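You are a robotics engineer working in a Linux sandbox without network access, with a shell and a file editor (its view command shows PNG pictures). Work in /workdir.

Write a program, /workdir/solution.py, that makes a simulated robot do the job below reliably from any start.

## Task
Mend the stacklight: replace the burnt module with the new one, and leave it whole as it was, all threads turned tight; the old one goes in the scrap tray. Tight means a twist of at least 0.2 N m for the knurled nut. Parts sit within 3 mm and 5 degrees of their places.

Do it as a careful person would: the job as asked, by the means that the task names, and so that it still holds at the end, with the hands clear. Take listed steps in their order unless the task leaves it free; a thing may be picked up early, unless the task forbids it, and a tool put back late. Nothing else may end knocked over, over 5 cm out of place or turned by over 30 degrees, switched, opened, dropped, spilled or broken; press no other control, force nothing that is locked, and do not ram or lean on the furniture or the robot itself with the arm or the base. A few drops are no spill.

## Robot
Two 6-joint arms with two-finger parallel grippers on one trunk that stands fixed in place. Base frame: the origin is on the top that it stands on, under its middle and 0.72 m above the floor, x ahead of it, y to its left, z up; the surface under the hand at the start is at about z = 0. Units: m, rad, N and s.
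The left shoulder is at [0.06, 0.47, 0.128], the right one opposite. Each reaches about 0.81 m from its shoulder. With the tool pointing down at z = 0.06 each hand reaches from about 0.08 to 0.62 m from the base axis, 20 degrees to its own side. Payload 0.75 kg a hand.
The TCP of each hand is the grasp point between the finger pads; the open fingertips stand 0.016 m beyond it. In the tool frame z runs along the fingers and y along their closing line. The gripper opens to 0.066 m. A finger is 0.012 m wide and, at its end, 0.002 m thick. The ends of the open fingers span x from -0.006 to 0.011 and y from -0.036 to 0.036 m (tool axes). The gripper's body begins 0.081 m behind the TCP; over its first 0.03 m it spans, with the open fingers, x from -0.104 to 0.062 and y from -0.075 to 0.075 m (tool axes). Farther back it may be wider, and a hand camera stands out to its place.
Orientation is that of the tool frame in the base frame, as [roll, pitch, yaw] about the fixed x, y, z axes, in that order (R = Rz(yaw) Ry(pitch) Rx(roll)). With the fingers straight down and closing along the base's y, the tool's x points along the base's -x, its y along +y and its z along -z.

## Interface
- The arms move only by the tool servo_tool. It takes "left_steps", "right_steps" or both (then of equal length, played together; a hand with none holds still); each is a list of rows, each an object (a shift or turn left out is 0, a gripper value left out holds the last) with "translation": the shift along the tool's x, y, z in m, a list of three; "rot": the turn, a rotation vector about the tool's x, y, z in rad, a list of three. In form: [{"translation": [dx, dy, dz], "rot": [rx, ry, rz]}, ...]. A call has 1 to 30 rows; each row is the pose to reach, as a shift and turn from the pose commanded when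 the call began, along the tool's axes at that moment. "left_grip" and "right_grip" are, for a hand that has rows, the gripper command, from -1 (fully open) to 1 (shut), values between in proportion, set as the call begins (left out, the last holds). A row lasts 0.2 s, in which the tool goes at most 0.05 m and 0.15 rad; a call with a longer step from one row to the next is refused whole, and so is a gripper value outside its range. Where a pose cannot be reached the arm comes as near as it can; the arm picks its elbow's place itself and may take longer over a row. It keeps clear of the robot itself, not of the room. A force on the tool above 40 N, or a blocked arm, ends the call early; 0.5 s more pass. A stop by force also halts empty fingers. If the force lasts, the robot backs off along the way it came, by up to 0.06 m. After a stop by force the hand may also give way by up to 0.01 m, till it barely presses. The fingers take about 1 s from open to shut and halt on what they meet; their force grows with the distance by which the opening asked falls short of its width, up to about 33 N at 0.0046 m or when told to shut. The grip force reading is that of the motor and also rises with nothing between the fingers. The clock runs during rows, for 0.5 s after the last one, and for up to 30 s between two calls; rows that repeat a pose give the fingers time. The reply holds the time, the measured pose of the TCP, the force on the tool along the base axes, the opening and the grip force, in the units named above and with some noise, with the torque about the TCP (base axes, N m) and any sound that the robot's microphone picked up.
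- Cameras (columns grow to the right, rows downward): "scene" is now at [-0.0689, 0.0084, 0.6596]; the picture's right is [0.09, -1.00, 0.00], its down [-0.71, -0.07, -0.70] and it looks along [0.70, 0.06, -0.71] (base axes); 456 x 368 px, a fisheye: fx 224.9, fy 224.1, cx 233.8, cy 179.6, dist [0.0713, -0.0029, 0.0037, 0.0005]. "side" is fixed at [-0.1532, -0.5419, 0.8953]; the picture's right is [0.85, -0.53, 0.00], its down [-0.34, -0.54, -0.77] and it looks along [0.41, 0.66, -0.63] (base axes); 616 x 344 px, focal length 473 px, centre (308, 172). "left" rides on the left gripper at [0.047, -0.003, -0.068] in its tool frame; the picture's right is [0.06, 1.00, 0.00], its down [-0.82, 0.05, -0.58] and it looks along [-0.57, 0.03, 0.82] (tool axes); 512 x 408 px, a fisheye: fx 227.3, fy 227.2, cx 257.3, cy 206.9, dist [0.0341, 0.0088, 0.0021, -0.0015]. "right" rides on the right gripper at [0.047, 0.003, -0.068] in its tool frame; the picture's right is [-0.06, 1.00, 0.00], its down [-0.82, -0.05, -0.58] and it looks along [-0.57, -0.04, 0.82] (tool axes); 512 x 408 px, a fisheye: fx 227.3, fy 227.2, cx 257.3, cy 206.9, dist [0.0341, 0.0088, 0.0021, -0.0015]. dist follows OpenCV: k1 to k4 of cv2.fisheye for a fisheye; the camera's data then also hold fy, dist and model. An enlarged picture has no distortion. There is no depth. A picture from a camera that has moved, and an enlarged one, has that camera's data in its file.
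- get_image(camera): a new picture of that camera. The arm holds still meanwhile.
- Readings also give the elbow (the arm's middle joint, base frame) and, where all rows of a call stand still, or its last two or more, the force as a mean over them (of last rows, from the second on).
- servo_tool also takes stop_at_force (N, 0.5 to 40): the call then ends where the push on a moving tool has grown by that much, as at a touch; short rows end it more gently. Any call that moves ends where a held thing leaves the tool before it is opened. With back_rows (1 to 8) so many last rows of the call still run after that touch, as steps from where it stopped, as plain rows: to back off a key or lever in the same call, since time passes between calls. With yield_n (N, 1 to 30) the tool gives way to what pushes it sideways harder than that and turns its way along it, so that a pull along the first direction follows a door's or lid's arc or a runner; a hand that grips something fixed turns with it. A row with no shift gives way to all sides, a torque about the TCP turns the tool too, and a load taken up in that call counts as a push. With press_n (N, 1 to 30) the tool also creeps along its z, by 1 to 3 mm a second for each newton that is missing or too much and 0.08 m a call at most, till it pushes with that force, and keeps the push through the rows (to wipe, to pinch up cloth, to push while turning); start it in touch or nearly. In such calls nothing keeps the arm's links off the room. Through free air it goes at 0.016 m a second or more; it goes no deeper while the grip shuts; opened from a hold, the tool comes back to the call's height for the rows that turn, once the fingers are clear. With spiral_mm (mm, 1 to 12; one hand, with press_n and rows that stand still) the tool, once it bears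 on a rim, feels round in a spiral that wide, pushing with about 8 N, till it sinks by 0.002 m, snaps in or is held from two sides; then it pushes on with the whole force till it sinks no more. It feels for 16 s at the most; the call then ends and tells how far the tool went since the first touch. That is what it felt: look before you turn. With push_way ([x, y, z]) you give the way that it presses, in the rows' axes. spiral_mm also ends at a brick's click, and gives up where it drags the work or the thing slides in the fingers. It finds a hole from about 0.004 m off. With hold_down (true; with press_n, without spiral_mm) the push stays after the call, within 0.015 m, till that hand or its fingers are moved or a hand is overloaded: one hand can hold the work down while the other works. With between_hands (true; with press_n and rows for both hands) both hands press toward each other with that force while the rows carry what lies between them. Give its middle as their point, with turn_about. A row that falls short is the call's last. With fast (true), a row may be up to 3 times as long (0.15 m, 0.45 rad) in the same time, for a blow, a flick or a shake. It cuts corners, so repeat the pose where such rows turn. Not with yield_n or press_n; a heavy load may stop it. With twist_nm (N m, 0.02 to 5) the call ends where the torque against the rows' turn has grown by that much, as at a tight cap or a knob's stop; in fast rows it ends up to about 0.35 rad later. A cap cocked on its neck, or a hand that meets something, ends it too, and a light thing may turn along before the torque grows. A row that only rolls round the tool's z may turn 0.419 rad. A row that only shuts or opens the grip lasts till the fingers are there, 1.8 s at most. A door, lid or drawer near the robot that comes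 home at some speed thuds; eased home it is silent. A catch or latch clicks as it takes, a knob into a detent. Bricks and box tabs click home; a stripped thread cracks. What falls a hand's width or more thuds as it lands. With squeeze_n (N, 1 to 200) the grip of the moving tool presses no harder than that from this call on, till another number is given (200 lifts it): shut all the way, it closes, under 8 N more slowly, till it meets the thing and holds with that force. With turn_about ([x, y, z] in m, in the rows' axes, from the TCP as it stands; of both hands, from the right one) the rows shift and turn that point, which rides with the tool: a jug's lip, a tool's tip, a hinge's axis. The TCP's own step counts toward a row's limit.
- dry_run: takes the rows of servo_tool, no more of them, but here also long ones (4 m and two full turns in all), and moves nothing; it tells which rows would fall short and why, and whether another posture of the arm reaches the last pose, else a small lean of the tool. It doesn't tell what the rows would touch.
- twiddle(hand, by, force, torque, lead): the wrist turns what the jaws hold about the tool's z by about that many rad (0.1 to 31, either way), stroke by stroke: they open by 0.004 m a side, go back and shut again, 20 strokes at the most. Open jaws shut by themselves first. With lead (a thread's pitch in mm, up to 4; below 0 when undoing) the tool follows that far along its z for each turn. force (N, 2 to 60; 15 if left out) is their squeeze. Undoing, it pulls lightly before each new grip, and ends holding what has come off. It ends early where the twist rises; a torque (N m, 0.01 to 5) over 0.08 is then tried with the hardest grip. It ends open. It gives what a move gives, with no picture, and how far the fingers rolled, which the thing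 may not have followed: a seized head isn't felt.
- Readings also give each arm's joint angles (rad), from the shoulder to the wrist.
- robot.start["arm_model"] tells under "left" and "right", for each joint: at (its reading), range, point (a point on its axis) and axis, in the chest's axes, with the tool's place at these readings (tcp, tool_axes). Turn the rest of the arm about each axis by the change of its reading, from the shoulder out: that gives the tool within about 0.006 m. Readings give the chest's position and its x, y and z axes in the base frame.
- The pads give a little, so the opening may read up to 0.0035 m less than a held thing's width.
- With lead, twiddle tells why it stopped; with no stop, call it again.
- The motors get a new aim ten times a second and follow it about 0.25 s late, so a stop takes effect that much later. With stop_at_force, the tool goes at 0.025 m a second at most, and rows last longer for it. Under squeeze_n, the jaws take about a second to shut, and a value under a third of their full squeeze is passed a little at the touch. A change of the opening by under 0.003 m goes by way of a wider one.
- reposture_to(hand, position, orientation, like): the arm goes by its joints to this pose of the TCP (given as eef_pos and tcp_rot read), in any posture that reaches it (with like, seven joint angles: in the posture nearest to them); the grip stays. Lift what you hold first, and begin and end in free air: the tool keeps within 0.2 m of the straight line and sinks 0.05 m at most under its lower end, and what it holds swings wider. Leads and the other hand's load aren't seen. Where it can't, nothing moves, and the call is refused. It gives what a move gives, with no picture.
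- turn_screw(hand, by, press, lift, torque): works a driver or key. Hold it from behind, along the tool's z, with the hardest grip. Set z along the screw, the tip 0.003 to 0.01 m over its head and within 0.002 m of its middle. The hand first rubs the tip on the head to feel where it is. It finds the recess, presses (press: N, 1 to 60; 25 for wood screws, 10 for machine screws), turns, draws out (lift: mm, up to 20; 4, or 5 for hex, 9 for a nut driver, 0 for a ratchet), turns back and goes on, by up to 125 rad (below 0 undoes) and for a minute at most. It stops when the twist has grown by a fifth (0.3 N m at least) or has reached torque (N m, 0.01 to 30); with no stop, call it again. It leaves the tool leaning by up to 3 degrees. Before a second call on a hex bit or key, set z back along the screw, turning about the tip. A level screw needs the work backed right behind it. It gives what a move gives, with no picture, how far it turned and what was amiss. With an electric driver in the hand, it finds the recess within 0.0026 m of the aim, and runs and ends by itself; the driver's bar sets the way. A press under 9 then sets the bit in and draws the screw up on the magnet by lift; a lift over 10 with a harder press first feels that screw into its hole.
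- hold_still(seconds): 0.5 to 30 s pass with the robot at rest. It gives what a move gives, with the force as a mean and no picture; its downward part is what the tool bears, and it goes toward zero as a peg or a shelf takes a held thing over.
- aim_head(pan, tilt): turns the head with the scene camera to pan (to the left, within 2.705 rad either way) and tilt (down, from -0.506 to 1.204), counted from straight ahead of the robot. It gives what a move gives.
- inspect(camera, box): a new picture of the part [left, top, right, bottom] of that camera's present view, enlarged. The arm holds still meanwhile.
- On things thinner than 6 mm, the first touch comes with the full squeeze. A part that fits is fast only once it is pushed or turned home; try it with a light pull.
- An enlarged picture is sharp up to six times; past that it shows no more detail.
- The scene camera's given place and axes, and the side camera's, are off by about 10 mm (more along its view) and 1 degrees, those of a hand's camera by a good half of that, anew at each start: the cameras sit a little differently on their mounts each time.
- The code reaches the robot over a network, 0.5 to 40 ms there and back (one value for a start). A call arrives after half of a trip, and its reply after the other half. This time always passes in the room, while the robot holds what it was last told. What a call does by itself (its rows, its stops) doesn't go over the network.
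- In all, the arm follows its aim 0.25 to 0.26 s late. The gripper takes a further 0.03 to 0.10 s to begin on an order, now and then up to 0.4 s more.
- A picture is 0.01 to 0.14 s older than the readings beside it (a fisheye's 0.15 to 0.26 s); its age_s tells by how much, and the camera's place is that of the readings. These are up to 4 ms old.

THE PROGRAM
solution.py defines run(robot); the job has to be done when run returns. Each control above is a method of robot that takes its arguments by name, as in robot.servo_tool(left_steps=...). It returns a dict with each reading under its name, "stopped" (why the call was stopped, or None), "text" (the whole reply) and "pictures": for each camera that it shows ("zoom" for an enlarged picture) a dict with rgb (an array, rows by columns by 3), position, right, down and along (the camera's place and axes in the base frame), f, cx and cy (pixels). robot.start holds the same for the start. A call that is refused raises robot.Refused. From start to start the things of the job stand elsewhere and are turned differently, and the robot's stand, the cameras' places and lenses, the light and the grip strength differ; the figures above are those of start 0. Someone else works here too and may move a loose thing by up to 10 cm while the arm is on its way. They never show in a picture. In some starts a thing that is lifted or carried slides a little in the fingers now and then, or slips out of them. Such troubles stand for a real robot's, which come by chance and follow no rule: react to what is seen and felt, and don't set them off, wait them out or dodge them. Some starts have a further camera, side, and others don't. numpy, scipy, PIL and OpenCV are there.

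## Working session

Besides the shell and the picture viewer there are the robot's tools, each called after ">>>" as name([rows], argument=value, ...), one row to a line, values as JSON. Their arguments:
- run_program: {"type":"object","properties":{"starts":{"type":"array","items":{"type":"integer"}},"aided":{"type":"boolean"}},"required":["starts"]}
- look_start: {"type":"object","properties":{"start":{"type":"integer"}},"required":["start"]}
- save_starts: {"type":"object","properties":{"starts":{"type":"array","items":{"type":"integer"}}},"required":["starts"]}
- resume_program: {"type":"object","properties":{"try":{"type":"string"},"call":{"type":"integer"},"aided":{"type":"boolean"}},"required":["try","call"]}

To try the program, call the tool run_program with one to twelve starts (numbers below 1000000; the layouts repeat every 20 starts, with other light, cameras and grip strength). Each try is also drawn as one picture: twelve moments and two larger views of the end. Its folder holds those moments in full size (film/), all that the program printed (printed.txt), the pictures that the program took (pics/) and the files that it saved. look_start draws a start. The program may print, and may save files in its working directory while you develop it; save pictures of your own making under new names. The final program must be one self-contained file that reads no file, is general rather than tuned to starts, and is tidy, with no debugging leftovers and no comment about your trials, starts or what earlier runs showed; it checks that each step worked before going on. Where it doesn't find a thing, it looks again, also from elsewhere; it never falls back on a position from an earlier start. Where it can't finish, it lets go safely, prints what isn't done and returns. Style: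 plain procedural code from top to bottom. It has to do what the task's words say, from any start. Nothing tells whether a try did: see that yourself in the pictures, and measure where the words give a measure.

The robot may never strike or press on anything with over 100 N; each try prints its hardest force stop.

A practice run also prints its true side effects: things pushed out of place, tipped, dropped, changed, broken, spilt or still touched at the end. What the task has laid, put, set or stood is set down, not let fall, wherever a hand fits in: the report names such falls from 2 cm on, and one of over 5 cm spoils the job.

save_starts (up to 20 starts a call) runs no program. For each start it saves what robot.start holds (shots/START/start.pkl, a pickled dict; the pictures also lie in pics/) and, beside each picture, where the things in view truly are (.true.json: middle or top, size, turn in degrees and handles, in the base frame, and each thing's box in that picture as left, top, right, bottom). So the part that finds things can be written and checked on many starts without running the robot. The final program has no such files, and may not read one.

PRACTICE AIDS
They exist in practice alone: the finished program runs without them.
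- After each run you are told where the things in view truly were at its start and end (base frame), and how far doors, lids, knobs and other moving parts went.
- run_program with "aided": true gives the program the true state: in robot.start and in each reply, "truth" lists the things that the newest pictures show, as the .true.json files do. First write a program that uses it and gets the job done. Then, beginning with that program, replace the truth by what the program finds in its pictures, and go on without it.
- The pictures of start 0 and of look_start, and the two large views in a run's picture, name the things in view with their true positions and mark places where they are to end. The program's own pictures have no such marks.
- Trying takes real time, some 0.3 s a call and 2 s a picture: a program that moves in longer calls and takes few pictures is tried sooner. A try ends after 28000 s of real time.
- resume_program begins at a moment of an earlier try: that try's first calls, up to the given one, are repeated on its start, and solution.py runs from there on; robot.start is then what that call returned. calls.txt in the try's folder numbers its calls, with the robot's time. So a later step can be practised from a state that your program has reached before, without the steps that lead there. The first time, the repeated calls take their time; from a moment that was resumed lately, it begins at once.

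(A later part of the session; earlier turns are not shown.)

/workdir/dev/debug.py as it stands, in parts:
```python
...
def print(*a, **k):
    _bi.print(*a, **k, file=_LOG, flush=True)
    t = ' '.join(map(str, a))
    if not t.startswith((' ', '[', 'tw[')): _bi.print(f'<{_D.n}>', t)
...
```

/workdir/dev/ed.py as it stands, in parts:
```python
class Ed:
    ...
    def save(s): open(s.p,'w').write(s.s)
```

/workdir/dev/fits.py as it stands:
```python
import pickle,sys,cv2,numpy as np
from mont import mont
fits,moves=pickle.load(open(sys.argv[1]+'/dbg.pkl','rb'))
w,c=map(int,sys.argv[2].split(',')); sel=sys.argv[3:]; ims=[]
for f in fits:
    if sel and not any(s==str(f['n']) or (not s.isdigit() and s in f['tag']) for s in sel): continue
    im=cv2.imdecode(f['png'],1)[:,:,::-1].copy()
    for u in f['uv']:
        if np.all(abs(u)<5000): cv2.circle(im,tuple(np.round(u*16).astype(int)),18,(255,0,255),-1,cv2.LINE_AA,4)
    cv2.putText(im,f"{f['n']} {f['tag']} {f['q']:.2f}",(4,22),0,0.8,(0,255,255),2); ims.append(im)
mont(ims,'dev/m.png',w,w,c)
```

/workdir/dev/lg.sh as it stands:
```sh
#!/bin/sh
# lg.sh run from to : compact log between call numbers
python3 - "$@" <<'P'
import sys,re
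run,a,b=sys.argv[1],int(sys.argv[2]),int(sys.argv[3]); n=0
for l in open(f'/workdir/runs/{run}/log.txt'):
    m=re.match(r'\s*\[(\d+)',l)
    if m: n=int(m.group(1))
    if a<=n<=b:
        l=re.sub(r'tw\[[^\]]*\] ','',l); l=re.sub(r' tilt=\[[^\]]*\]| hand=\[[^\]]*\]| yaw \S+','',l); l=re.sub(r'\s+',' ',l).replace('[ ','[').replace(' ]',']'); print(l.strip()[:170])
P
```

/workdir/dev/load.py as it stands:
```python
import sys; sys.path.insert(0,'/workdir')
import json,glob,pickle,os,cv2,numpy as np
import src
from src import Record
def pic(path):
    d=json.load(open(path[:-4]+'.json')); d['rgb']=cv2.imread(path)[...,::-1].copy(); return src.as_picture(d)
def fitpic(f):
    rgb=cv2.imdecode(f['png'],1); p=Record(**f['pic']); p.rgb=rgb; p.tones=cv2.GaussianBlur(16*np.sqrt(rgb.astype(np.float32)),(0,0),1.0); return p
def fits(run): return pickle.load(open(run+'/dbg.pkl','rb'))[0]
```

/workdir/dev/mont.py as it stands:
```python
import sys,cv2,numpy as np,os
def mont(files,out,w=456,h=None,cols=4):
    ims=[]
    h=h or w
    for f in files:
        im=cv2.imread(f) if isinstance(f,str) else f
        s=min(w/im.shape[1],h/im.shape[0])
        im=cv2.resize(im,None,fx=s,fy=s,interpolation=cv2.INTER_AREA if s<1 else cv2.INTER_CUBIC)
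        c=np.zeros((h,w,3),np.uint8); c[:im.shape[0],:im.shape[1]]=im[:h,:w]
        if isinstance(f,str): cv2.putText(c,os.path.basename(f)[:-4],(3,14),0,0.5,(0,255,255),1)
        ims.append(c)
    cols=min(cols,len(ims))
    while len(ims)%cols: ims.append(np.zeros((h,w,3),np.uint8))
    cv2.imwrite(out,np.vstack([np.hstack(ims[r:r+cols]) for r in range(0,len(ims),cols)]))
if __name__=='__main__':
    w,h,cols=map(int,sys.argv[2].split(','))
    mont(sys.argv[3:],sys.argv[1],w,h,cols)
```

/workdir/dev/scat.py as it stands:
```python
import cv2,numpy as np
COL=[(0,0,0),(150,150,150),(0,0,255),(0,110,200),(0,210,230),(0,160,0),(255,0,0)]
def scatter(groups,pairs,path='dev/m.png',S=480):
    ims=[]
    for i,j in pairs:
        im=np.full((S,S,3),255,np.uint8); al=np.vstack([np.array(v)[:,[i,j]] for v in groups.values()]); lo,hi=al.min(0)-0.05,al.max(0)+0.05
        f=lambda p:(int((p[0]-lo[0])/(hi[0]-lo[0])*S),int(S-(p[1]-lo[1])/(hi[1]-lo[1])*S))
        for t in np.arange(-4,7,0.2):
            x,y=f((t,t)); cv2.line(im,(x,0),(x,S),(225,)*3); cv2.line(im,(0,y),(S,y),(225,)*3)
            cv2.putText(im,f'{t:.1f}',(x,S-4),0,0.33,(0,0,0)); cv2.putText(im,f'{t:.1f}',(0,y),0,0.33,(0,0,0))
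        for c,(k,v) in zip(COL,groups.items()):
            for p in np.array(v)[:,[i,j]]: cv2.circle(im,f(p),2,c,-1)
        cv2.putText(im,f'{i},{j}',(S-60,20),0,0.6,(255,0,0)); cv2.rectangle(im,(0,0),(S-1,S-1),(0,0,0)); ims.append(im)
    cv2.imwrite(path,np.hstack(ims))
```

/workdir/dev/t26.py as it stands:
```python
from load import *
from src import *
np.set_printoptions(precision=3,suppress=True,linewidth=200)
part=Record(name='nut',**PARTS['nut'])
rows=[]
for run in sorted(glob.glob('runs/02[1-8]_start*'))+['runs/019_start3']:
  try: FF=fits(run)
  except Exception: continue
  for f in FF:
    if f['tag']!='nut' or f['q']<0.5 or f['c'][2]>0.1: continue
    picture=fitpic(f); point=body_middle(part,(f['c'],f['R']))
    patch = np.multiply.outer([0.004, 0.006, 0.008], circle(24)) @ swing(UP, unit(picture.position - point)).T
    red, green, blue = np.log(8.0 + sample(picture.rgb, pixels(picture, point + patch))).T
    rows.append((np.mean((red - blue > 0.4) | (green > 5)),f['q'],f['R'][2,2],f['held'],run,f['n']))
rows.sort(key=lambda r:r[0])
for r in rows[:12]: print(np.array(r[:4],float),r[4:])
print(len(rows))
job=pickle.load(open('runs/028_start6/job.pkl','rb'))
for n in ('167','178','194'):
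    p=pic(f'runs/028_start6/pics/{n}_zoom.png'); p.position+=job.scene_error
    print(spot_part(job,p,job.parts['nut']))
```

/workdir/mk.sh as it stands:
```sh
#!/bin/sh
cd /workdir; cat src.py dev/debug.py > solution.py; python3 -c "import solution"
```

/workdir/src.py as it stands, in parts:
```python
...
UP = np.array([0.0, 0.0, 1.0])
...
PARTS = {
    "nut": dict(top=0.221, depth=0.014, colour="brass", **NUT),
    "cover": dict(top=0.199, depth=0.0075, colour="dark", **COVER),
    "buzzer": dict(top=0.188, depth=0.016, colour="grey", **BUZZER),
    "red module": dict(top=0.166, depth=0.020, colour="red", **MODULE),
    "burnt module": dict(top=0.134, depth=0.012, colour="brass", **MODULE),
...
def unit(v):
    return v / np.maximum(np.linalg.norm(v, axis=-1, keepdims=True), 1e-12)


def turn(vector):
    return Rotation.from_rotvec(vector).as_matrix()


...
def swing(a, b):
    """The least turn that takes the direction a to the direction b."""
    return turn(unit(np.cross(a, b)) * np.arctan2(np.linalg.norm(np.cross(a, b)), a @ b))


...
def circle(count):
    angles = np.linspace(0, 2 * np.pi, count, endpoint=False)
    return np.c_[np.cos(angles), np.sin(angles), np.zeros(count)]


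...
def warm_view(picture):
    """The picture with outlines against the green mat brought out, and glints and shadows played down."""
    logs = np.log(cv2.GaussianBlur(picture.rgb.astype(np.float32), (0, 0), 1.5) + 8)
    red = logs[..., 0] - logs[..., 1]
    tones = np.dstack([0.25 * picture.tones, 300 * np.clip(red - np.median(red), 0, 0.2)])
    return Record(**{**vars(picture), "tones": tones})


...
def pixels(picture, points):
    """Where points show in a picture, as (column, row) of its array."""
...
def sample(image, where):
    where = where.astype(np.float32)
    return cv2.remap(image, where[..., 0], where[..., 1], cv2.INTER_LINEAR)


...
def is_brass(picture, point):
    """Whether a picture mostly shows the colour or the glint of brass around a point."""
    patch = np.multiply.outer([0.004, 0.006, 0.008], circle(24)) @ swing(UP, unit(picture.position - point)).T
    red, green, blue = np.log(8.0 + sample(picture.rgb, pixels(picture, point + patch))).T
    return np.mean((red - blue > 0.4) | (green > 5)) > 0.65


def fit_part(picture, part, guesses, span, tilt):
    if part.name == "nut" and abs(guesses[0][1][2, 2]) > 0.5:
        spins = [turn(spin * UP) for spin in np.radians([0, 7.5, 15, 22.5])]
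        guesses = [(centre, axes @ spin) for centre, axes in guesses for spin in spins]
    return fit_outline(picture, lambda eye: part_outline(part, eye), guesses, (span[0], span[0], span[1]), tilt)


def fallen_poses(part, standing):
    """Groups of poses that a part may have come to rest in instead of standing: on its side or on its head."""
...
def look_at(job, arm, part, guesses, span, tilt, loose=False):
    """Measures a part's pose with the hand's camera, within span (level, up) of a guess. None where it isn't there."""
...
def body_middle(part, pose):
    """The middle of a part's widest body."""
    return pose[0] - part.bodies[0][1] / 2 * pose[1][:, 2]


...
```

View /workdir/dev/m.png

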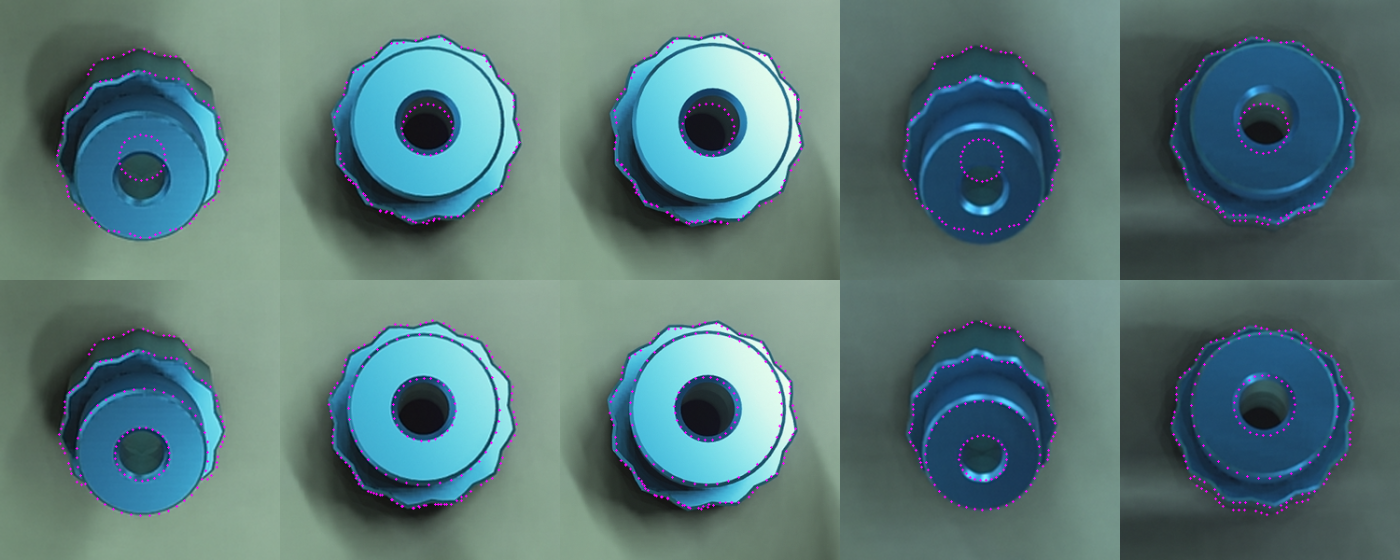

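```bash
cd /workdir && cat > dev/t33.py <<'P'
from load import *
from src import *
from multiprocessing import Pool
part=Record(name='nut',**PARTS['nut']); F=[]
for run in sorted(glob.glob('runs/02[1-9]_start*')):
  try: FF=fits(run)
  except Exception: continue
  for f in FF:
    t=f.get('truth')
    if f['tag']=='nut' and t and t['tilt']<5 and not f['held'] and t['centre'][2]<0.03 and f['q']>0.6 and np.linalg.norm(f['c'][:2]-t['centre'][:2])<0.03: F.append((run[5:],f))
def one(a):
    run,f=a; p=fitpic(f); st=(f['c'],f['R']); inv=list(fallen_poses(part,st))[-1]
    R=[fit_part(p,part,[st],(0.012,0.012),0.03),fit_part(p,part,inv,(0.012,0.012),0.03)]
    return f"{R[0][1]:.2f}/{R[1][1]:.2f}@{np.degrees(np.arccos(unit(p.position-f['c'])[2])):.0f}"
if __name__=='__main__':
    with Pool(2) as pool: print(' '.join(pool.map(one,F,1)))
P
time python3 dev/t33.py
```

```text
0.96/0.61@14 0.97/0.54@22 0.97/0.56@19 0.97/0.52@29 0.94/0.61@15 0.97/0.54@22 0.98/0.57@18 0.98/0.56@25 0.93/0.56@20 0.93/0.51@30 0.97/0.56@19 0.99/0.56@25 0.99/0.60@18 1.00/0.61@7 0.92/0.58@8 0.97/0.72@10 0.99/0.60@17 0.99/0.57@22 0.99/0.60@18 0.97/0.62@5 0.98/0.57@22 0.98/0.56@27 0.98/0.63@22 0.98/0.58@27 1.00/0.57@21 1.00/0.63@7 0.97/0.52@28 1.00/0.62@7 0.95/0.53@27 0.96/0.52@36 0.96/0.58@20 0.98/0.53@24 0.98/0.61@22 1.00/0.54@24 0.97/0.56@22 0.94/0.52@30 0.97/0.58@17 0.98/0.56@26 0.95/0.55@19 0.98/0.54@26
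real	0m55.765s
user	1m46.706s
sys	0m1.800s
```

```bash
cd /workdir && python3 - <<'P'
from dev.ed import Ed
e=Ed()
e.rep('def fallen_poses(','def look_at(','''def fit_loose(picture, part, standing, span):
    """Fits a part on the bench in whichever way it has come to rest: standing, on its head or on its side."""
    foot, upright = standing[0] - part.height * UP, standing[1]
    fits = [fit_part(picture, part, [standing], span, 0.03)]
    if part.name == "nut":
        on_head = fit_part(picture, part, [(foot, upright @ turn([np.pi, 0, 0]))], span, 0.08)
        fits = [on_head] if on_head[1] > 0.8 else fits + [on_head]
    if max(support for _, support in fits) < 0.85:
        yaws = np.radians(np.arange(0, 360 if part.name == "nut" else 180, 15))
        for tilt in np.radians([90, 71] if part.name == "nut" else [90]):
            lying = [upright @ turn(yaw * UP) @ turn([0, tilt, 0]) for yaw in yaws]
            guesses = [(foot + part.radius * UP + part.height / 2 * axes[:, 2], axes) for axes in lying]
            fits.append(fit_part(warm_view(picture), part, guesses, span, 0.08))
    pose, support = max(fits, key=lambda fit: fit[1])
    return pose, support if part.name != "nut" or is_brass(picture, body_middle(part, pose)) else 0.0


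''')
e.rep('''    pose, support = fit_part(picture, part, guesses, span, tilt)
    if loose''','''    has_face =''','''    pose, support = fit_loose(picture, part, guesses[0], span) if loose else fit_part(picture, part, guesses, span, tilt)
''')
e.sub('''    if loose and part.name == "nut" and not is_brass(picture, body_middle(part, pose)):
        return None
''','')
e.save()
P
cat > dev/t34.py <<'P'
from load import *
from src import *
from scat import scatter
part=Record(name='nut',**PARTS['nut']); G={'a':[[0,0,5]],'b':[[0,0,5]],'c':[[0,0,5]],'nut':[],'yellow':[]}
def med(picture,point):
    patch = np.multiply.outer([0.004, 0.006, 0.008], circle(24)) @ swing(UP, unit(picture.position - point)).T
    v=np.log(8.0 + sample(picture.rgb, pixels(picture, point + patch))).reshape(-1,3)
    r,g,b=np.median(v[np.argsort(v[:,2])[:36]],axis=0); return r-g,g-b,g
for run in sorted(glob.glob('runs/02[1-9]_start*'))+['runs/019_start3']:
  try: FF=fits(run)
  except Exception: continue
  for f in FF:
    t=f.get('truth')
    if f['held'] if 'held' in f else 1: continue
    if f['q']<0.6 or f['c'][2]>0.1 or not t or np.linalg.norm(f['c'][:2]-t['centre'][:2])>0.04: continue
    if f['tag']=='nut': G['nut'].append(med(fitpic(f),body_middle(part,(f['c'],f['R']))))
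    if f['tag']=='new module':
        p=fitpic(f); out=unit((p.position-f['c'])*[1,1,0])
        for pt in (f['c']+0.017*np.cross(out,UP),f['c']+0.027*out-0.016*UP,f['c']): G['yellow'].append(med(p,pt))
scatter(G,((0,1),(0,2)))
P
python3 dev/t34.py
```

```text
(no output)
```

View /workdir/dev/m.png

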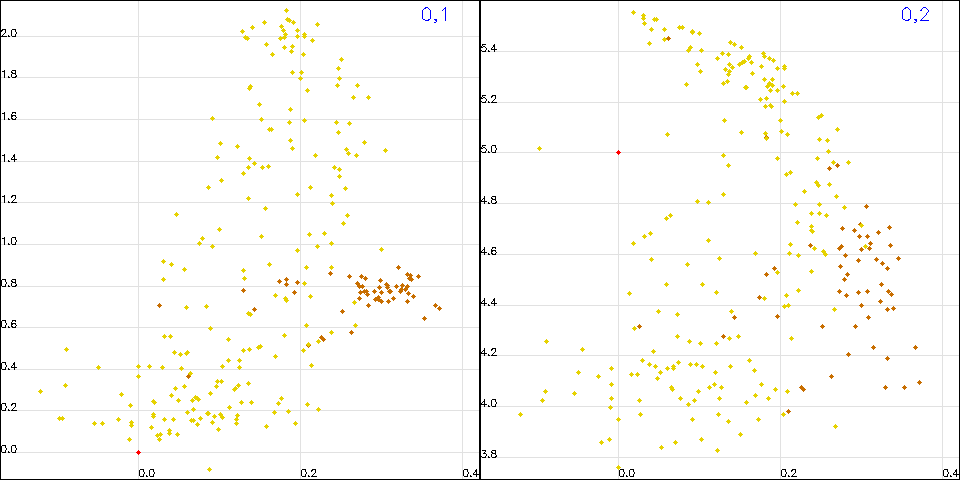

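```bash
cd /workdir && python3 - <<'P'
from dev.ed import Ed
e=Ed()
e.sub('np.mean((red - blue > 0.4) | (green > 5)) > 0.65','np.mean(((red - blue > 0.4) | (green > 5)) & (green - blue < 1.15)) > 0.6')
e.save()
s=open('dev/t26.py').read()
s=s.replace('np.mean((red - blue > 0.4) | (green > 5))','np.mean(((red - blue > 0.4) | (green > 5)) & (green - blue < 1.15))').replace('02[1-8]','02[1-9]')
open('dev/t26.py','w').write(s)
P
python3 dev/t26.py | head -5; ./mk.sh
```

```text
[0.347 0.668 0.999 0.   ] ('runs/028_start6', 143)
[ 0.875  0.76  -1.     0.   ] ('runs/028_start16', 215)
[0.903 0.903 0.999 0.   ] ('runs/028_start0', 190)
[0.903 0.681 0.262 0.   ] ('runs/028_start16', 172)
[ 0.903  0.849 -1.     0.   ] ('runs/028_start16', 212)
```

>>> run_program(starts=[9,14,19,21,24,26], aided=true)

```text
start 9: the program ran to its end; ended at 1006 s after 778 calls; force stops 0; side effects: none; picture: runs/030_start9/film.png
truly, at the start (base frame, m): green module middle [0.316, -0.01, 0.086], turned -90.0 degrees; new module middle [0.394, 0.034, 0.016], turned 146.0 degrees; red module middle [0.316, -0.01, 0.15], turned -90.0 degrees; buzzer module middle [0.316, -0.01, 0.177], turned -90.0 degrees; stacklight cover middle [0.316, -0.01, 0.193], turned -90.0 degrees; knurled nut middle [0.316, -0.01, 0.21], turned -90.0 degrees; burnt module middle [0.316, -0.01, 0.118], turned -90.0 degrees; scrap tray top [0.258, -0.129, 0.004], turned 88.0 degrees; scrap tray middle [0.258, -0.129, 0.018], turned 88.0 degrees; socket middle [0.066, -0.07, 0.014], turned -96.0 degrees; flanged bush middle [0.291, -0.33, 0.018], turned -90.0 degrees; flanged bush middle [0.291, -0.386, 0.018], turned -90.0 degrees; stacklight leaflet middle [0.593, -0.034, 0.133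], turned -77.0 degrees
truly, at the end (base frame, m): green module middle [0.316, -0.01, 0.086], turned -91.0 degrees; new module middle [0.316, -0.009, 0.118], turned -70.0 degrees; red module middle [0.316, -0.01, 0.15], turned -72.0 degrees; buzzer module middle [0.316, -0.009, 0.177], turned -139.0 degrees; stacklight cover middle [0.317, -0.01, 0.193], turned 91.0 degrees; knurled nut middle [0.316, -0.01, 0.21], turned -122.0 degrees; burnt module middle [0.262, -0.127, 0.02], turned -92.0 degrees; scrap tray top [0.258, -0.129, 0.004], turned 88.0 degrees; flanged bush middle [0.291, -0.498, 0.018], turned -90.0 degrees; flanged bush middle [0.291, -0.442, 0.018], turned -90.0 degrees; flanged bush middle [0.291, -0.386, 0.018], turned -90.0 degrees; thumb nut middle [0.266, -0.58, 0.011], turned -90.0 degrees; flanged bush middle [0.291, -0.33, 0.018], turned -90.0 degrees; ring gear middle [0.436, -0.42, 0.012], turned -90.0 degrees
<197> Setback: the fingers hold the cover too high or too low.
<374> Setback: the new module is no longer under the hand.
<776> The stacklight is mended.
<778> END t 1005.5 calls 778

start 14: the program ran to its end; ended at 739 s after 618 calls; force stops 0; side effects: none; picture: runs/030_start14/film.png
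truly, at the start (base frame, m): green module middle [0.266, 0.14, 0.086], turned -90.0 degrees; new module middle [0.206, 0.08, 0.016], turned 126.0 degrees; red module middle [0.266, 0.14, 0.15], turned -90.0 degrees; buzzer module middle [0.266, 0.14, 0.177], turned -90.0 degrees; stacklight cover middle [0.266, 0.14, 0.193], turned -90.0 degrees; knurled nut middle [0.266, 0.14, 0.21], turned -90.0 degrees; burnt module middle [0.266, 0.14, 0.118], turned -90.0 degrees; scrap tray top [0.341, -0.015, 0.004], turned -90.0 degrees; thumb nut middle [0.216, -0.43, 0.011], turned -90.0 degrees; flanged bush middle [0.241, -0.348, 0.018], turned -90.0 degrees; flanged bush middle [0.241, -0.292, 0.018], turned -90.0 degrees; stacklight leaflet middle [0.544, 0.246, 0.133], turned -98.0 degrees; ring gear middle [0.386, -0.27, 0.012], turned -90.0 degrees; gear set leaflet middle [0.615, -0.49, 0.133], turned -90.0 degrees; flanged bush middle [0.241, -0.236, 0.018], turned -90.0 degrees; flanged bush middle [0.241, -0.18, 0.018], turned -90.0 degrees
truly, at the end (base frame, m): green module middle [0.266, 0.14, 0.086], turned -90.0 degrees; new module middle [0.267, 0.14, 0.118], turned 150.0 degrees; red module middle [0.266, 0.141, 0.15], turned -104.0 degrees; buzzer module middle [0.266, 0.141, 0.177], turned -90.0 degrees; stacklight cover middle [0.266, 0.141, 0.193], turned -92.0 degrees; knurled nut middle [0.266, 0.14, 0.21], turned 104.0 degrees; burnt module middle [0.34, -0.006, 0.02], turned -9.0 degrees; scrap tray top [0.341, -0.015, 0.004], turned -90.0 degrees; thumb nut middle [0.216, -0.43, 0.011], turned -90.0 degrees; flanged bush middle [0.241, -0.348, 0.018], turned -90.0 degrees; flanged bush middle [0.241, -0.292, 0.018], turned -90.0 degrees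; ring gear middle [0.386, -0.27, 0.012], turned -90.0 degrees; gear set leaflet middle [0.615, -0.49, 0.133], turned -90.0 degrees; flanged bush middle [0.241, -0.236, 0.018], turned -90.0 degrees; stacklight leaflet middle [0.544, 0.246, 0.133], turned -98.0 degrees; flanged bush middle [0.241, -0.18, 0.018], turned -90.0 degrees
<616> The stacklight is mended.
<618> END t 738.9 calls 618

start 19: the program ran to its end; ended at 808 s after 652 calls; force stops 1, the hardest at 48 N; side effects: none; picture: runs/030_start19/film.png
truly, at the start (base frame, m): green module middle [0.266, 0.19, 0.086], turned -90.0 degrees; new module middle [0.181, -0.028, 0.016], turned -177.0 degrees; red module middle [0.266, 0.19, 0.15], turned -90.0 degrees; buzzer module middle [0.266, 0.19, 0.177], turned -90.0 degrees; stacklight cover middle [0.266, 0.19, 0.193], turned -90.0 degrees; knurled nut middle [0.266, 0.19, 0.21], turned -90.0 degrees; burnt module middle [0.266, 0.19, 0.118], turned -90.0 degrees; scrap tray top [0.341, 0.035, 0.004], turned -90.0 degrees; thumb nut middle [0.216, -0.38, 0.011], turned -90.0 degrees; flanged bush middle [0.241, -0.298, 0.018], turned -90.0 degrees; flanged bush middle [0.241, -0.242, 0.018], turned -90.0 degrees; gear set leaflet middle [0.615, -0.44, 0.133], turned -90.0 degrees; ring gear middle [0.386, -0.22, 0.012], turned -90.0 degrees; flanged bush middle [0.241, -0.186, 0.018], turned -90.0 degrees; stacklight leaflet middle [0.558, 0.304, 0.133], turned -78.0 degrees
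truly, at the end (base frame, m): green module middle [0.266, 0.19, 0.086], turned -91.0 degrees; new module middle [0.267, 0.19, 0.118], turned -178.0 degrees; red module middle [0.266, 0.189, 0.15], turned -126.0 degrees; buzzer module middle [0.266, 0.189, 0.177], turned -103.0 degrees; stacklight cover middle [0.265, 0.189, 0.193], turned -92.0 degrees; knurled nut middle [0.266, 0.19, 0.21], turned 132.0 degrees; burnt module middle [0.337, 0.034, 0.02], turned -88.0 degrees; scrap tray top [0.341, 0.035, 0.004], turned -90.0 degrees; thumb nut middle [0.216, -0.38, 0.011], turned -90.0 degrees; flanged bush middle [0.241, -0.298, 0.018], turned -90.0 degrees; flanged bush middle [0.241, -0.242, 0.018], turned -90.0 degrees; stacklight leaflet middle [0.558, 0.304, 0.133], turned -78.0 degrees; gear set leaflet middle [0.615, -0.44, 0.133], turned -90.0 degrees; ring gear middle [0.386, -0.22, 0.012], turned -90.0 degrees; flanged bush middle [0.241, -0.186, 0.018], turned -90.0 degrees
<188> Setback: the red module does not show properly in the hand.
<270> Setback: the new module is no longer under the hand.
<376> Setback: the left arm was stopped on its way.
<651> The stacklight is mended.
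<652> END t 808.3 calls 652

start 21: the program ran to its end; ended at 692 s after 580 calls; force stops 0; side effects: none; picture: runs/030_start21/film.png
truly, at the start (base frame, m): green module middle [0.266, 0.24, 0.086], turned -90.0 degrees; new module middle [0.301, 0.299, 0.016], turned -46.0 degrees; red module middle [0.266, 0.24, 0.15], turned -90.0 degrees; buzzer module middle [0.266, 0.24, 0.177], turned -90.0 degrees; stacklight cover middle [0.266, 0.24, 0.193], turned -90.0 degrees; knurled nut middle [0.266, 0.24, 0.21], turned -90.0 degrees; burnt module middle [0.266, 0.24, 0.118], turned -90.0 degrees; scrap tray top [0.341, 0.085, 0.004], turned -90.0 degrees; thumb nut middle [0.216, -0.33, 0.011], turned -90.0 degrees; flanged bush middle [0.241, -0.248, 0.018], turned -90.0 degrees; gear set leaflet middle [0.615, -0.39, 0.133], turned -90.0 degrees; stacklight leaflet middle [0.58, 0.278, 0.133], turned -88.0 degrees; flanged bush middle [0.241, -0.192, 0.018], turned -90.0 degrees; ring gear middle [0.386, -0.17, 0.012], turned -90.0 degrees
truly, at the end (base frame, m): green module middle [0.266, 0.24, 0.086], turned -90.0 degrees; new module middle [0.266, 0.239, 0.118], turned 119.0 degrees; red module middle [0.266, 0.239, 0.15], turned -117.0 degrees; buzzer module middle [0.266, 0.239, 0.177], turned -87.0 degrees; stacklight cover middle [0.265, 0.24, 0.193], turned -76.0 degrees; knurled nut middle [0.266, 0.24, 0.21], turned 102.0 degrees; burnt module middle [0.341, 0.086, 0.02], turned -79.0 degrees; scrap tray top [0.341, 0.085, 0.004], turned -90.0 degrees; thumb nut middle [0.216, -0.33, 0.011], turned -90.0 degrees; flanged bush middle [0.241, -0.248, 0.018], turned -90.0 degrees; gear set leaflet middle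 [0.615, -0.39, 0.133], turned -90.0 degrees; stacklight leaflet middle [0.58, 0.278, 0.133], turned -88.0 degrees; flanged bush middle [0.241, -0.192, 0.018], turned -90.0 degrees; ring gear middle [0.386, -0.17, 0.012], turned -90.0 degrees
<579> The stacklight is mended.
<580> END t 692.4 calls 580

start 24: the program ran to its end; ended at 740 s after 619 calls; force stops 0; side effects: none; picture: runs/030_start24/film.png
truly, at the start (base frame, m): green module middle [0.266, 0.14, 0.086], turned -90.0 degrees; new module middle [0.21, 0.098, 0.016], turned 39.0 degrees; red module middle [0.266, 0.14, 0.15], turned -90.0 degrees; buzzer module middle [0.266, 0.14, 0.177], turned -90.0 degrees; stacklight cover middle [0.266, 0.14, 0.193], turned -90.0 degrees; knurled nut middle [0.266, 0.14, 0.21], turned -90.0 degrees; burnt module middle [0.266, 0.14, 0.118], turned -90.0 degrees; scrap tray top [0.341, -0.015, 0.004], turned -90.0 degrees; thumb nut middle [0.216, -0.43, 0.011], turned -90.0 degrees; flanged bush middle [0.241, -0.348, 0.018], turned -90.0 degrees; flanged bush middle [0.241, -0.292, 0.018], turned -90.0 degrees; ring gear middle [0.386, -0.27, 0.012], turned -90.0 degrees; gear set leaflet middle [0.615, -0.49, 0.133], turned -90.0 degrees; flanged bush middle [0.241, -0.236, 0.018], turned -90.0 degrees; stacklight leaflet middle [0.571, 0.11, 0.133], turned -82.0 degrees; flanged bush middle [0.241, -0.18, 0.018], turned -90.0 degrees
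truly, at the end (base frame, m): green module middle [0.266, 0.14, 0.086], turned -90.0 degrees; new module middle [0.266, 0.14, 0.118], turned -88.0 degrees; red module middle [0.265, 0.14, 0.15], turned -106.0 degrees; buzzer module middle [0.266, 0.14, 0.177], turned -91.0 degrees; stacklight cover middle [0.266, 0.139, 0.193], turned -92.0 degrees; knurled nut middle [0.266, 0.14, 0.21], turned 128.0 degrees; burnt module middle [0.344, -0.013, 0.02], turned 23.0 degrees; scrap tray top [0.341, -0.015, 0.004], turned -90.0 degrees; thumb nut middle [0.216, -0.43, 0.011], turned -90.0 degrees; flanged bush middle [0.241, -0.348, 0.018], turned -90.0 degrees; flanged bush middle [0.241, -0.292, 0.018], turned -90.0 degrees; ring gear middle [0.386, -0.27, 0.012], turned -90.0 degrees; gear set leaflet middle [0.615, -0.49, 0.133], turned -90.0 degrees; flanged bush middle [0.241, -0.236, 0.018], turned -90.0 degrees; flanged bush middle [0.241, -0.18, 0.018], turned -90.0 degrees
<617> The stacklight is mended.
<619> END t 739.8 calls 619

start 26: the program ran to its end; ended at 743 s after 622 calls; force stops 0; side effects: none; picture: runs/030_start26/film.png
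truly, at the start (base frame, m): green module middle [0.266, 0.14, 0.086], turned -90.0 degrees; new module middle [0.289, 0.237, 0.016], turned 167.0 degrees; red module middle [0.266, 0.14, 0.15], turned -90.0 degrees; buzzer module middle [0.266, 0.14, 0.177], turned -90.0 degrees; stacklight cover middle [0.266, 0.14, 0.193], turned -90.0 degrees; knurled nut middle [0.266, 0.14, 0.21], turned -90.0 degrees; burnt module middle [0.266, 0.14, 0.118], turned -90.0 degrees; scrap tray top [0.341, -0.015, 0.004], turned -90.0 degrees; thumb nut middle [0.216, -0.43, 0.011], turned -90.0 degrees; flanged bush middle [0.241, -0.348, 0.018], turned -90.0 degrees; flanged bush middle [0.241, -0.292, 0.018], turned -90.0 degrees; stacklight leaflet middle [0.53, 0.2, 0.133], turned -96.0 degrees; ring gear middle [0.386, -0.27, 0.012], turned -90.0 degrees; gear set leaflet middle [0.615, -0.49, 0.133], turned -90.0 degrees; flanged bush middle [0.241, -0.236, 0.018], turned -90.0 degrees; flanged bush middle [0.241, -0.18, 0.018], turned -90.0 degrees
truly, at the end (base frame, m): green module middle [0.265, 0.14, 0.086], turned -90.0 degrees; new module middle [0.266, 0.139, 0.118], turned 90.0 degrees; red module middle [0.265, 0.139, 0.15], turned -90.0 degrees; buzzer module middle [0.266, 0.139, 0.177], turned -105.0 degrees; stacklight cover middle [0.265, 0.139, 0.193], turned -89.0 degrees; knurled nut middle [0.266, 0.14, 0.21], turned 121.0 degrees; burnt module middle [0.334, -0.011, 0.02], turned 22.0 degrees; scrap tray top [0.341, -0.015, 0.004], turned -90.0 degrees; thumb nut middle [0.216, -0.43, 0.011], turned -90.0 degrees; flanged bush middle [0.241, -0.348, 0.018], turned -90.0 degrees; flanged bush middle [0.241, -0.292, 0.018], turned -90.0 degrees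; ring gear middle [0.386, -0.27, 0.012], turned -90.0 degrees; gear set leaflet middle [0.615, -0.49, 0.133], turned -90.0 degrees; flanged bush middle [0.241, -0.236, 0.018], turned -90.0 degrees; flanged bush middle [0.241, -0.18, 0.018], turned -90.0 degrees; stacklight leaflet middle [0.53, 0.2, 0.133], turned -96.0 degrees
<620> The stacklight is mended.
<622> END t 742.7 calls 622
```

```bash
cd /workdir; dev/lg.sh 030_start19 176 196; echo ...; dev/lg.sh 030_start19 262 280; echo ...; dev/lg.sh 030_start19 355 392; echo; dev/lg.sh 030_start9 182 202; echo ...; dev/lg.sh 030_start9 366 384
```

```text
[186] look red module q=0.51 REJECT d=[-1.2 2.8 4.4] true [0.265, 0.189, 0.15] tilt 0 err [-6.3 6.5 5.8]
[188] look red module q=0.48 REJECT d=[-0.6 2.4 4.3] true [0.265, 0.189, 0.15] tilt 0 err [-5.9 6.2 5.7]
Setback: the red module does not show properly in the hand.
[188] t=235.8 regain_footing red module
[193] look red module q=0.60 d=[-5.1 4.8 -4.] true [0.265, 0.189, 0.15] tilt 0 err [-10. -3.3 0.7]
[193] t=244.1 take_off red module
[196] look red module q=0.62 d=[-5.2 5. -3.3] true [0.265, 0.189, 0.15] tilt 0 err [-10.1 -2.5 1.3]
...
[263] t=331.2 pick_up new module
camera left [-1.4 -4.5 -0.1] 0.96
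[267] look new module q=0.96 d=[0.8 4.8 3.7] true [0.181, -0.028, 0.016] tilt 0 err [-5.5 5.8 3.7]
[270] look new module q=0.04 REJECT d=[10.2 3.4 2.9] true [0.249, 0.024, 0.016] tilt 0 err [-63.5 -42.8 6.7]
Setback: the new module is no longer under the hand.
[270] t=342.2 regain_footing new module
[271] t=344.4 pick_up new module
camera left [-1.4 -4.5 -0.1] 0.04
[275] look new module q=0.93 d=[-0.1 5. 3.3] true [0.249, 0.024, 0.016] tilt 0 err [-5.4 4.8 3.4]
[278] look new module q=0.93 d=[2.6 0.2 -0.2] true [0.249, 0.024, 0.016] tilt 0 err [-2.7 5.1 3.2]
[279-287] lower f0=-1.2 lead=0.0 off=[-1.3 -0.5 0.3] F=[0.6, -1.4, 4.8]
...
[355-356] lower f0=6.8 lead=2.4 off=[2.9 2.8 8.6] F=[0.0, 5.5, 14.5]
[361] look red module q=0.67 d=[2.2 7.8 -1.9] true [0.266, 0.189, 0.15] tilt 0 err [-4.1 1.5 2.6]
[361] t=449.8 pick_up buzzer
camera left [-1.4 -4.5 -0.1] 0.67
[365] look buzzer q=0.87 d=[4.4 -6.9 -0.2] true [0.286, 0.477, 0.011] tilt 0 err [2. -1.6 -0.2]
[368] look buzzer q=0.91 d=[-0.5 -2.3 0.5] true [0.286, 0.477, 0.011] tilt 0 err [1.6 -4. 0.3]
[369-373] lower f0=-7.2 lead=0.0 off=[-0.5 0.1 -0.3] F=[3.1, 0.8, 3.1]
[375] t=468.7 thread_on buzzer
[376] t=472.5 STOP stopped in row 16 (left hand): the force on the tool passed its limit at 48 N (the readings are from after the stop); the commanded pose is now the mea
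Setback: the left arm was stopped on its way.
[376] t=472.5 regain_footing buzzer
[376] t=472.5 park left buzzer
[380] look buzzer q=0.90 d=[-2.7 -0.1 0.] true [0.276, 0.475, 0.07] tilt 5 err [3.8 -4.5 1.1]
[382-387] lower f0=4.9 lead=1.3 off=[-0.2 1.4 21.5] F=[-1.5, -0.9, 10.7]
[389] t=488.6 pick_up buzzer
camera left [-1.4 -4.5 -0.1] 0.9

[186] t=289.9 take_off cover
[189] look cover q=0.86 d=[-0.7 1.3 -3.4] true [0.316, -0.009, 0.194] tilt 0 err [-1.8 -0.3 1.5]
[192] look cover q=0.88 d=[1.4 -0.5 0.1] true [0.316, -0.009, 0.194] tilt 0 err [-0.3 -0.8 1.6]
[193-194] lower f0=4.4 lead=0.0 off=[-0.4 0.5 -2.9] F=[9.1, 15.1, 3.8]
[197] look cover q=0.91 d=[-0.4 -0.2 0.2] true [0.316, -0.01, 0.194] tilt 0 err [-0.1 -0.3 1.9]
Setback: the fingers hold the cover too high or too low.
[197] t=301.2 regain_footing cover
[202] look cover q=0.78 d=[-0.6 1.3 -4.2] true [0.316, -0.01, 0.194] tilt 0 err [-1.8 0.5 0.8]
[202] t=305.5 take_off cover
...
[371] look new module q=0.95 d=[-5.1 1.6 2.5] true [0.183, 0.051, 0.016] tilt 0 err [-3.8 -1.2 2.6]
[374] look new module q=0.15 REJECT d=[-5.9 -14.9 -6.7] true [0.236, 0.132, 0.016] tilt 0 err [-62.7 -96.3 -4.2]
Setback: the new module is no longer under the hand.
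[374] t=501.8 regain_footing new module
[375] t=504.4 pick_up new module
camera left [1.1 -0.8 -2.3] 0.15
[383] look new module q=0.99 d=[-4.2 4.4 -0.5] true [0.236, 0.132, 0.016] tilt 0 err [-1.6 4.2 -0.5]
```

```bash
cd /workdir && cat dev/moves.py; python3 dev/moves.py runs/030_start19 362 381; grep -A1 "STOP stopped" runs/030_start19/log.txt | cut -c1-600; python3 dev/fits.py runs/030_start19 400,3 186 193 361
```

```text
import pickle,sys,numpy as np
from scipy.spatial.transform import Rotation as Rot
np.set_printoptions(precision=1,suppress=True,linewidth=200)
fits,moves=pickle.load(open(sys.argv[1]+'/dbg.pkl','rb')); a,b=int(sys.argv[2]),int(sys.argv[3]); last={}
for n,t,h,k,row,g,p,r,F,T,w,q,*gf in moves:
    R=Rot.from_euler('xyz',r).as_matrix(); p=np.array(p)
    if a<=n<=b and h in last:
        p0,R0=last[h]; print(n,f'{t:.1f}',h[0],k,'cmd',R0@row['translation']*1e3,'got',(p-p0)*1e3,'p',p*1e3,'F',np.array(F),'Tz %.2f'%(np.array(T)@R[:,2]),'q6',q[6],'w',w,*gf,'' if g is None else f'grip {g:.1f}')
    last[h]=p,R
363 455.3 l 16 cmd [  21.8  290.2 -163.1] got [  23.4  287.6 -157.2] p [285.2 473.9  18.7] F [-7.9 -1.  31.6] Tz -0.13 q6 -0.183 w 0.0653 0.0 
366 459.9 l 3 cmd [ 3.7  2.7 29.1] got [-0.9  0.6 17.6] p [284.3 474.5  36.3] F [ 1.2 -0.5 -6.6] Tz -0.09 q6 -0.182 w 0.0657 0.1 
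369 462.7 l 1 cmd [ 2.8  0.  -4.2] got [ 2.8  0.7 -0.5] p [287.1 475.2  35.8] F [-6.9 -0.1  1.4] Tz 0.04 q6 -0.182 w 0.0657 0.0 
370 463.4 l 1 cmd [ 1.6 -0.5 -4. ] got [ 2.2  0.2 -3.5] p [289.3 475.4  32.3] F [-5.4 -1.1  1.7] Tz 0.04 q6 -0.187 w 0.0657 0.1 
371 464.2 l 1 cmd [-0.2 -0.8 -3.9] got [ 2.4 -0.1 -2. ] p [291.7 475.3  30.3] F [-2.7  0.8  3. ] Tz 0.08 q6 -0.187 w 0.0657 0.1 
372 464.9 l 1 cmd [-2.2 -0.8 -3.9] got [ 1.  -0.6 -3.6] p [292.7 474.7  26.7] F [1.1 0.6 5.5] Tz 0.05 q6 -0.187 w 0.0657 0.1 
373 465.7 l 1 cmd [-3.1 -0.5 -3.5] got [-4.4 -0.4 -3.8] p [288.3 474.3  22.9] F [3.1 0.8 3.1] Tz -0.05 q6 -0.19 w 0.0657 0.0 
374 467.1 l 1 cmd [0. 0. 0.] got [ 0.5 -0.3 -0.1] p [288.8 474.   22.8] F [2.1 0.7 5.5] Tz -0.07 q6 -0.183 w 0.0532 33.3 grip 1.0
375 468.7 l 5 cmd [-0.3  0.4 60. ] got [-4.4 -0.4 53.6] p [284.4 473.6  76.4] F [ 1.3  0.  -7.5] Tz -0.05 q6 -0.145 w 0.0532 33.0 
376 472.5 l 16 cmd [ -25.1 -285.8  108. ] got [  -3.7 -235.4   97.1] p [280.7 238.2 173.5] F [ 7.1 -4.4  3.3] Tz 0.04 q6 -0.278 w 0.0529 31.9 
378 477.9 l 13 cmd [  4.2 238.  -91. ] got [  1.6 234.  -90.8] p [282.3 472.2  82.7] F [0.  1.1 4.1] Tz -0.05 q6 -0.297 w 0.0529 31.4 
381 481.7 l 4 cmd [  5.1   3.5 -42. ] got [  5.7   3.5 -41. ] p [288.  475.7  41.7] F [0.2 0.9 4.9] Tz 0.04 q6 -0.353 w 0.0529 31.5 
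   [376] t=472.5 STOP stopped in row 16 (left hand): the force on the tool passed its limit at 48 N (the readings are from after the stop); the commanded pose is now the measured one []
Setback: the left arm was stopped on its way.
```

View /workdir/dev/m.png

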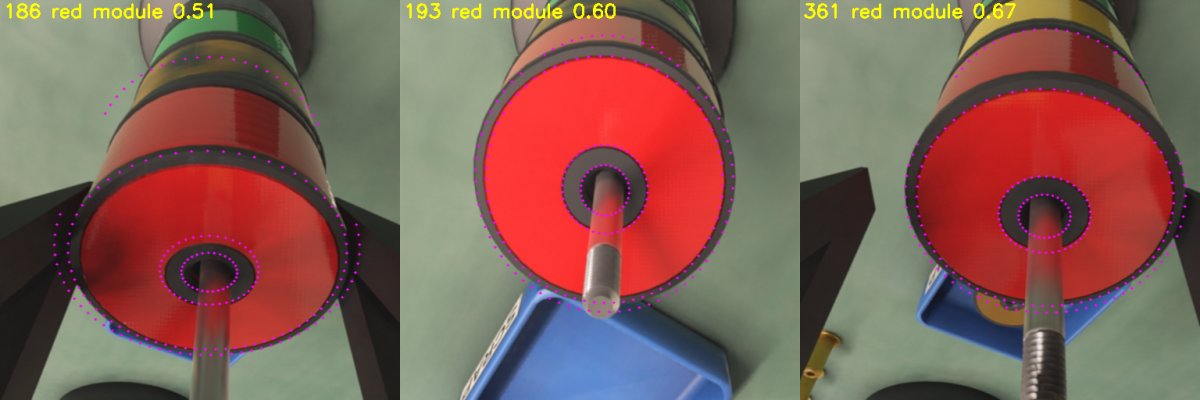

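```bash
cd /workdir && dev/lg.sh 030_start19 0 32 | cut -c1-150; dev/lg.sh 030_start19 330 362 | cut -c1-260; python3 dev/moves.py runs/030_start19 344 362 | cut -c1-110
```

```text
[0] t=0.0 find_stacklight
[6] t=3.4 choose_worker
-> left [-60. 0.]
camera left [-1.4 -4.5 -0.1] 0.99
[11] look nut q=0.89 d=[-8.3 -2.6 0.9] true [0.266, 0.19, 0.21] tilt 0 err [-9.3 2.1 0.9]
upright [4.6 1.52] 0.85
[16] look nut q=0.95 d=[1.4 -0.5 1.1] true [0.266, 0.19, 0.21] tilt 0 err [-7.8 1.6 2.]
upright [1.27 7.19] 0.63
[21] look nut q=0.90 d=[2. -0.5 -1.1] true [0.266, 0.19, 0.21] tilt 0 err [-5.8 1.1 0.9]
upright [0.92 8.32] 0.71
[23] t=30.4 choose_worker
-> left [-60. 0.]
-> scene_error [-0.0018 -0.0006 0.] nut [0.2612 0.1914 0.2219]
[23] t=30.4 unscrew
[23] t=30.4 stroke_span
-> [-2.600000000000001, 2.9000000000000012]
[26] look nut q=0.96 d=[-1.1 -0.7 -2.6] true [0.266, 0.19, 0.21] tilt 0 err [-6.3 0.8 1.3]
[29] look nut q=0.93 d=[-0.1 0.1 -0.2] true [0.266, 0.19, 0.21] tilt 0 err [-6.4 1. 1.1]
[30-37] lower f0=2.3 lead=0.0 off=[-0.4 -0.3 -0.1] F=[5.4, -5.8, 3.7]
[330] look red module q=0.99 d=[5.3 1.4 -1.3] true [0.116, 0.197, 0.016] tilt 0 err [-5.9 6.1 2.2]
[331-338] lower f0=4.1 lead=0.0 off=[0.3 0.2 0.] F=[1.8, -0.9, 4.3]
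[340] t=417.1 thread_on red module
[344] look red module q=0.90 d=[0.6 -1.6 1.] true [0.266, 0.193, 0.252] tilt 7 err [-4.3 2.3 2.7]
[346-353] lower f0=3.0 lead=2.3 off=[-0.5 1.2 4.8] F=[4.3, -4.6, 8.8]
[353] t=433.0 feel_down
[354] t=442.5 STOP None ['the left tool went since the first touch: [0.0002, -0.0013, -0.0596]']
[355-356] lower f0=6.8 lead=2.4 off=[2.9 2.8 8.6] F=[0.0, 5.5, 14.5]
[361] look red module q=0.67 d=[2.2 7.8 -1.9] true [0.266, 0.189, 0.15] tilt 0 err [-4.1 1.5 2.6]
[361] t=449.8 pick_up buzzer
camera left [-1.4 -4.5 -0.1] 0.67
345 427.0 l 1 cmd [  0.4  -1.1 -11.8] got [ 1.  -3.1 -9.2] p [263.8 192.8 256.9] F [ 3.4 -4.2  3. ] Tz -0.02 q
346 427.8 l 1 cmd [-0.3  1.3 -2.2] got [ 0.5  0.6 -3.9] p [264.3 193.4 253. ] F [ 4.2 -5.2  4.1] Tz 0.00 q6 -0
347 428.5 l 1 cmd [-0.7  0.3 -2. ] got [-0.5  0.2 -2.4] p [263.8 193.6 250.6] F [ 4.9 -5.5  3.8] Tz -0.00 q6 -
348 429.2 l 1 cmd [-0.3 -0.2 -2. ] got [-0.2  0.6 -3.4] p [263.6 194.2 247.2] F [ 4.9 -6.6  3.8] Tz 0.01 q6 -0
349 430.0 l 1 cmd [-0.1 -1.1 -1.9] got [ 0.1 -0.3 -0.8] p [263.7 193.9 246.4] F [ 5.2 -5.8  3.4] Tz -0.00 q6 -
350 430.8 l 1 cmd [-0.3 -0.9 -1.9] got [ 0.  -0.4 -1.7] p [263.7 193.5 244.7] F [ 5.7 -5.4  3.4] Tz -0.01 q6 -
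351 431.5 l 1 cmd [-0.3 -0.8 -1.9] got [-0.2 -0.6 -1.7] p [263.5 192.9 243. ] F [ 5.1 -6.1  4.4] Tz -0.00 q6 -
352 432.2 l 1 cmd [-0.2 -0.5 -2. ] got [-0.7 -0.1 -1.5] p [262.8 192.8 241.5] F [ 4.6 -4.3  5.5] Tz 0.00 q6 -0
353 433.0 l 1 cmd [ 0.4 -0.6 -1.9] got [-0.1  0.1 -0.2] p [262.7 192.9 241.3] F [ 4.3 -4.6  8.8] Tz -0.02 q6 -
354 442.5 l 3 cmd [0. 0. 0.] got [  0.9  -2.3 -75.2] p [263.6 190.6 166.1] F [-1.9  8.8  6.8] Tz -0.02 q6 -0.1
355 443.3 l 1 cmd [-0.  -0.3 -2. ] got [-0.2  0.  -1.1] p [263.4 190.6 165. ] F [-1.8  7.6  9.7] Tz -0.05 q6 -
356 444.0 l 1 cmd [-0.  -0.3 -2. ] got [ 0.2 -0.2 -0.5] p [263.6 190.4 164.5] F [ 0.   5.5 14.5] Tz -0.01 q6 -
357 445.3 l 1 cmd [-0.  -0.   2.4] got [-2.9 -6.7 -1.3] p [260.7 183.7 163.2] F [-0.2  1.3  0.6] Tz 0.05 q6 -0
358 447.4 l 8 cmd [-1.1  0.1 95. ] got [ 0.4 -0.4 88.6] p [261.1 183.3 251.8] F [-0.5  1.7 -5.3] Tz 0.02 q6 -0
359 448.6 l 3 cmd [ -0.7   6.5 -78.1] got [  0.7   3.  -75.9] p [261.8 186.3 175.9] F [ 6.5 -7.5  2.8] Tz 0.01
```

```bash
cd /workdir && for r in runs/029_start* runs/030_start*; do echo -n "${r#runs/} "; grep "   upright" $r/log.txt | tr -d '\n' | sed 's/upright//g; s/  */ /g'; echo; done; python3 dev/fits.py runs/030_start19 450,3 flange
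```

```text
029_start10  [-2.09 -3.65] 0.88 [-2.11 -3.75] 0.81 [-2.12 -3.69] 0.84
029_start11  [-4.93 -2.51] 0.67 [-5.25 -1.49] 0.71 [-5.27 -1.51] 0.72
029_start12  [0.97 1.82] 0.74 [1.11 2.02] 0.91 [1.07 1.69] 0.87
029_start14 
029_start17  [-1.17 0.48] 0.89 [-1.4 0.79] 0.9 [-1.05 0.57] 0.85
029_start18  [0.15 0.86] 0.84 [0.53 0.61] 0.94 [0.5 0.63] 0.94
029_start19  [4.62 1.49] 0.75 [4.68 1.84] 0.87 [4.83 1.66] 0.85
029_start9  [ 2.73 -0.93] 0.86 [ 2.16 -0.7 ] 0.94 [ 2.27 -0.64] 0.94 [ 2.26 -1.56] 0.96 [ 2.67 -1.02] 0.95 [ 2.07 -1.7 ] 0.89
030_start14  [-3.03 -0.63] 0.9 [-3.08 -0.71] 0.89 [-3.12 -0.78] 0.93
030_start19  [4.6 1.52] 0.85 [1.27 7.19] 0.63 [0.92 8.32] 0.71
030_start21  [0.15 3.66] 0.91 [-0.01 3.51] 0.95 [-0.03 3.48] 0.99
030_start24  [-0.08 -0.85] 0.9 [-0.18 -0.82] 0.98 [-0.3 -0.82] 0.91
030_start26  [2.27 3.52] 0.85 [2.63 3.56] 0.9 [2.3 3.48] 0.88
030_start9  [ 2.2 -0.66] 0.91 [ 2.15 -0.71] 0.98 [ 2.15 -0.64] 0.98 [ 2.05 -1.45] 0.89 [ 2.64 -1.03] 0.97 [ 2.25 -1.26] 0.93
```

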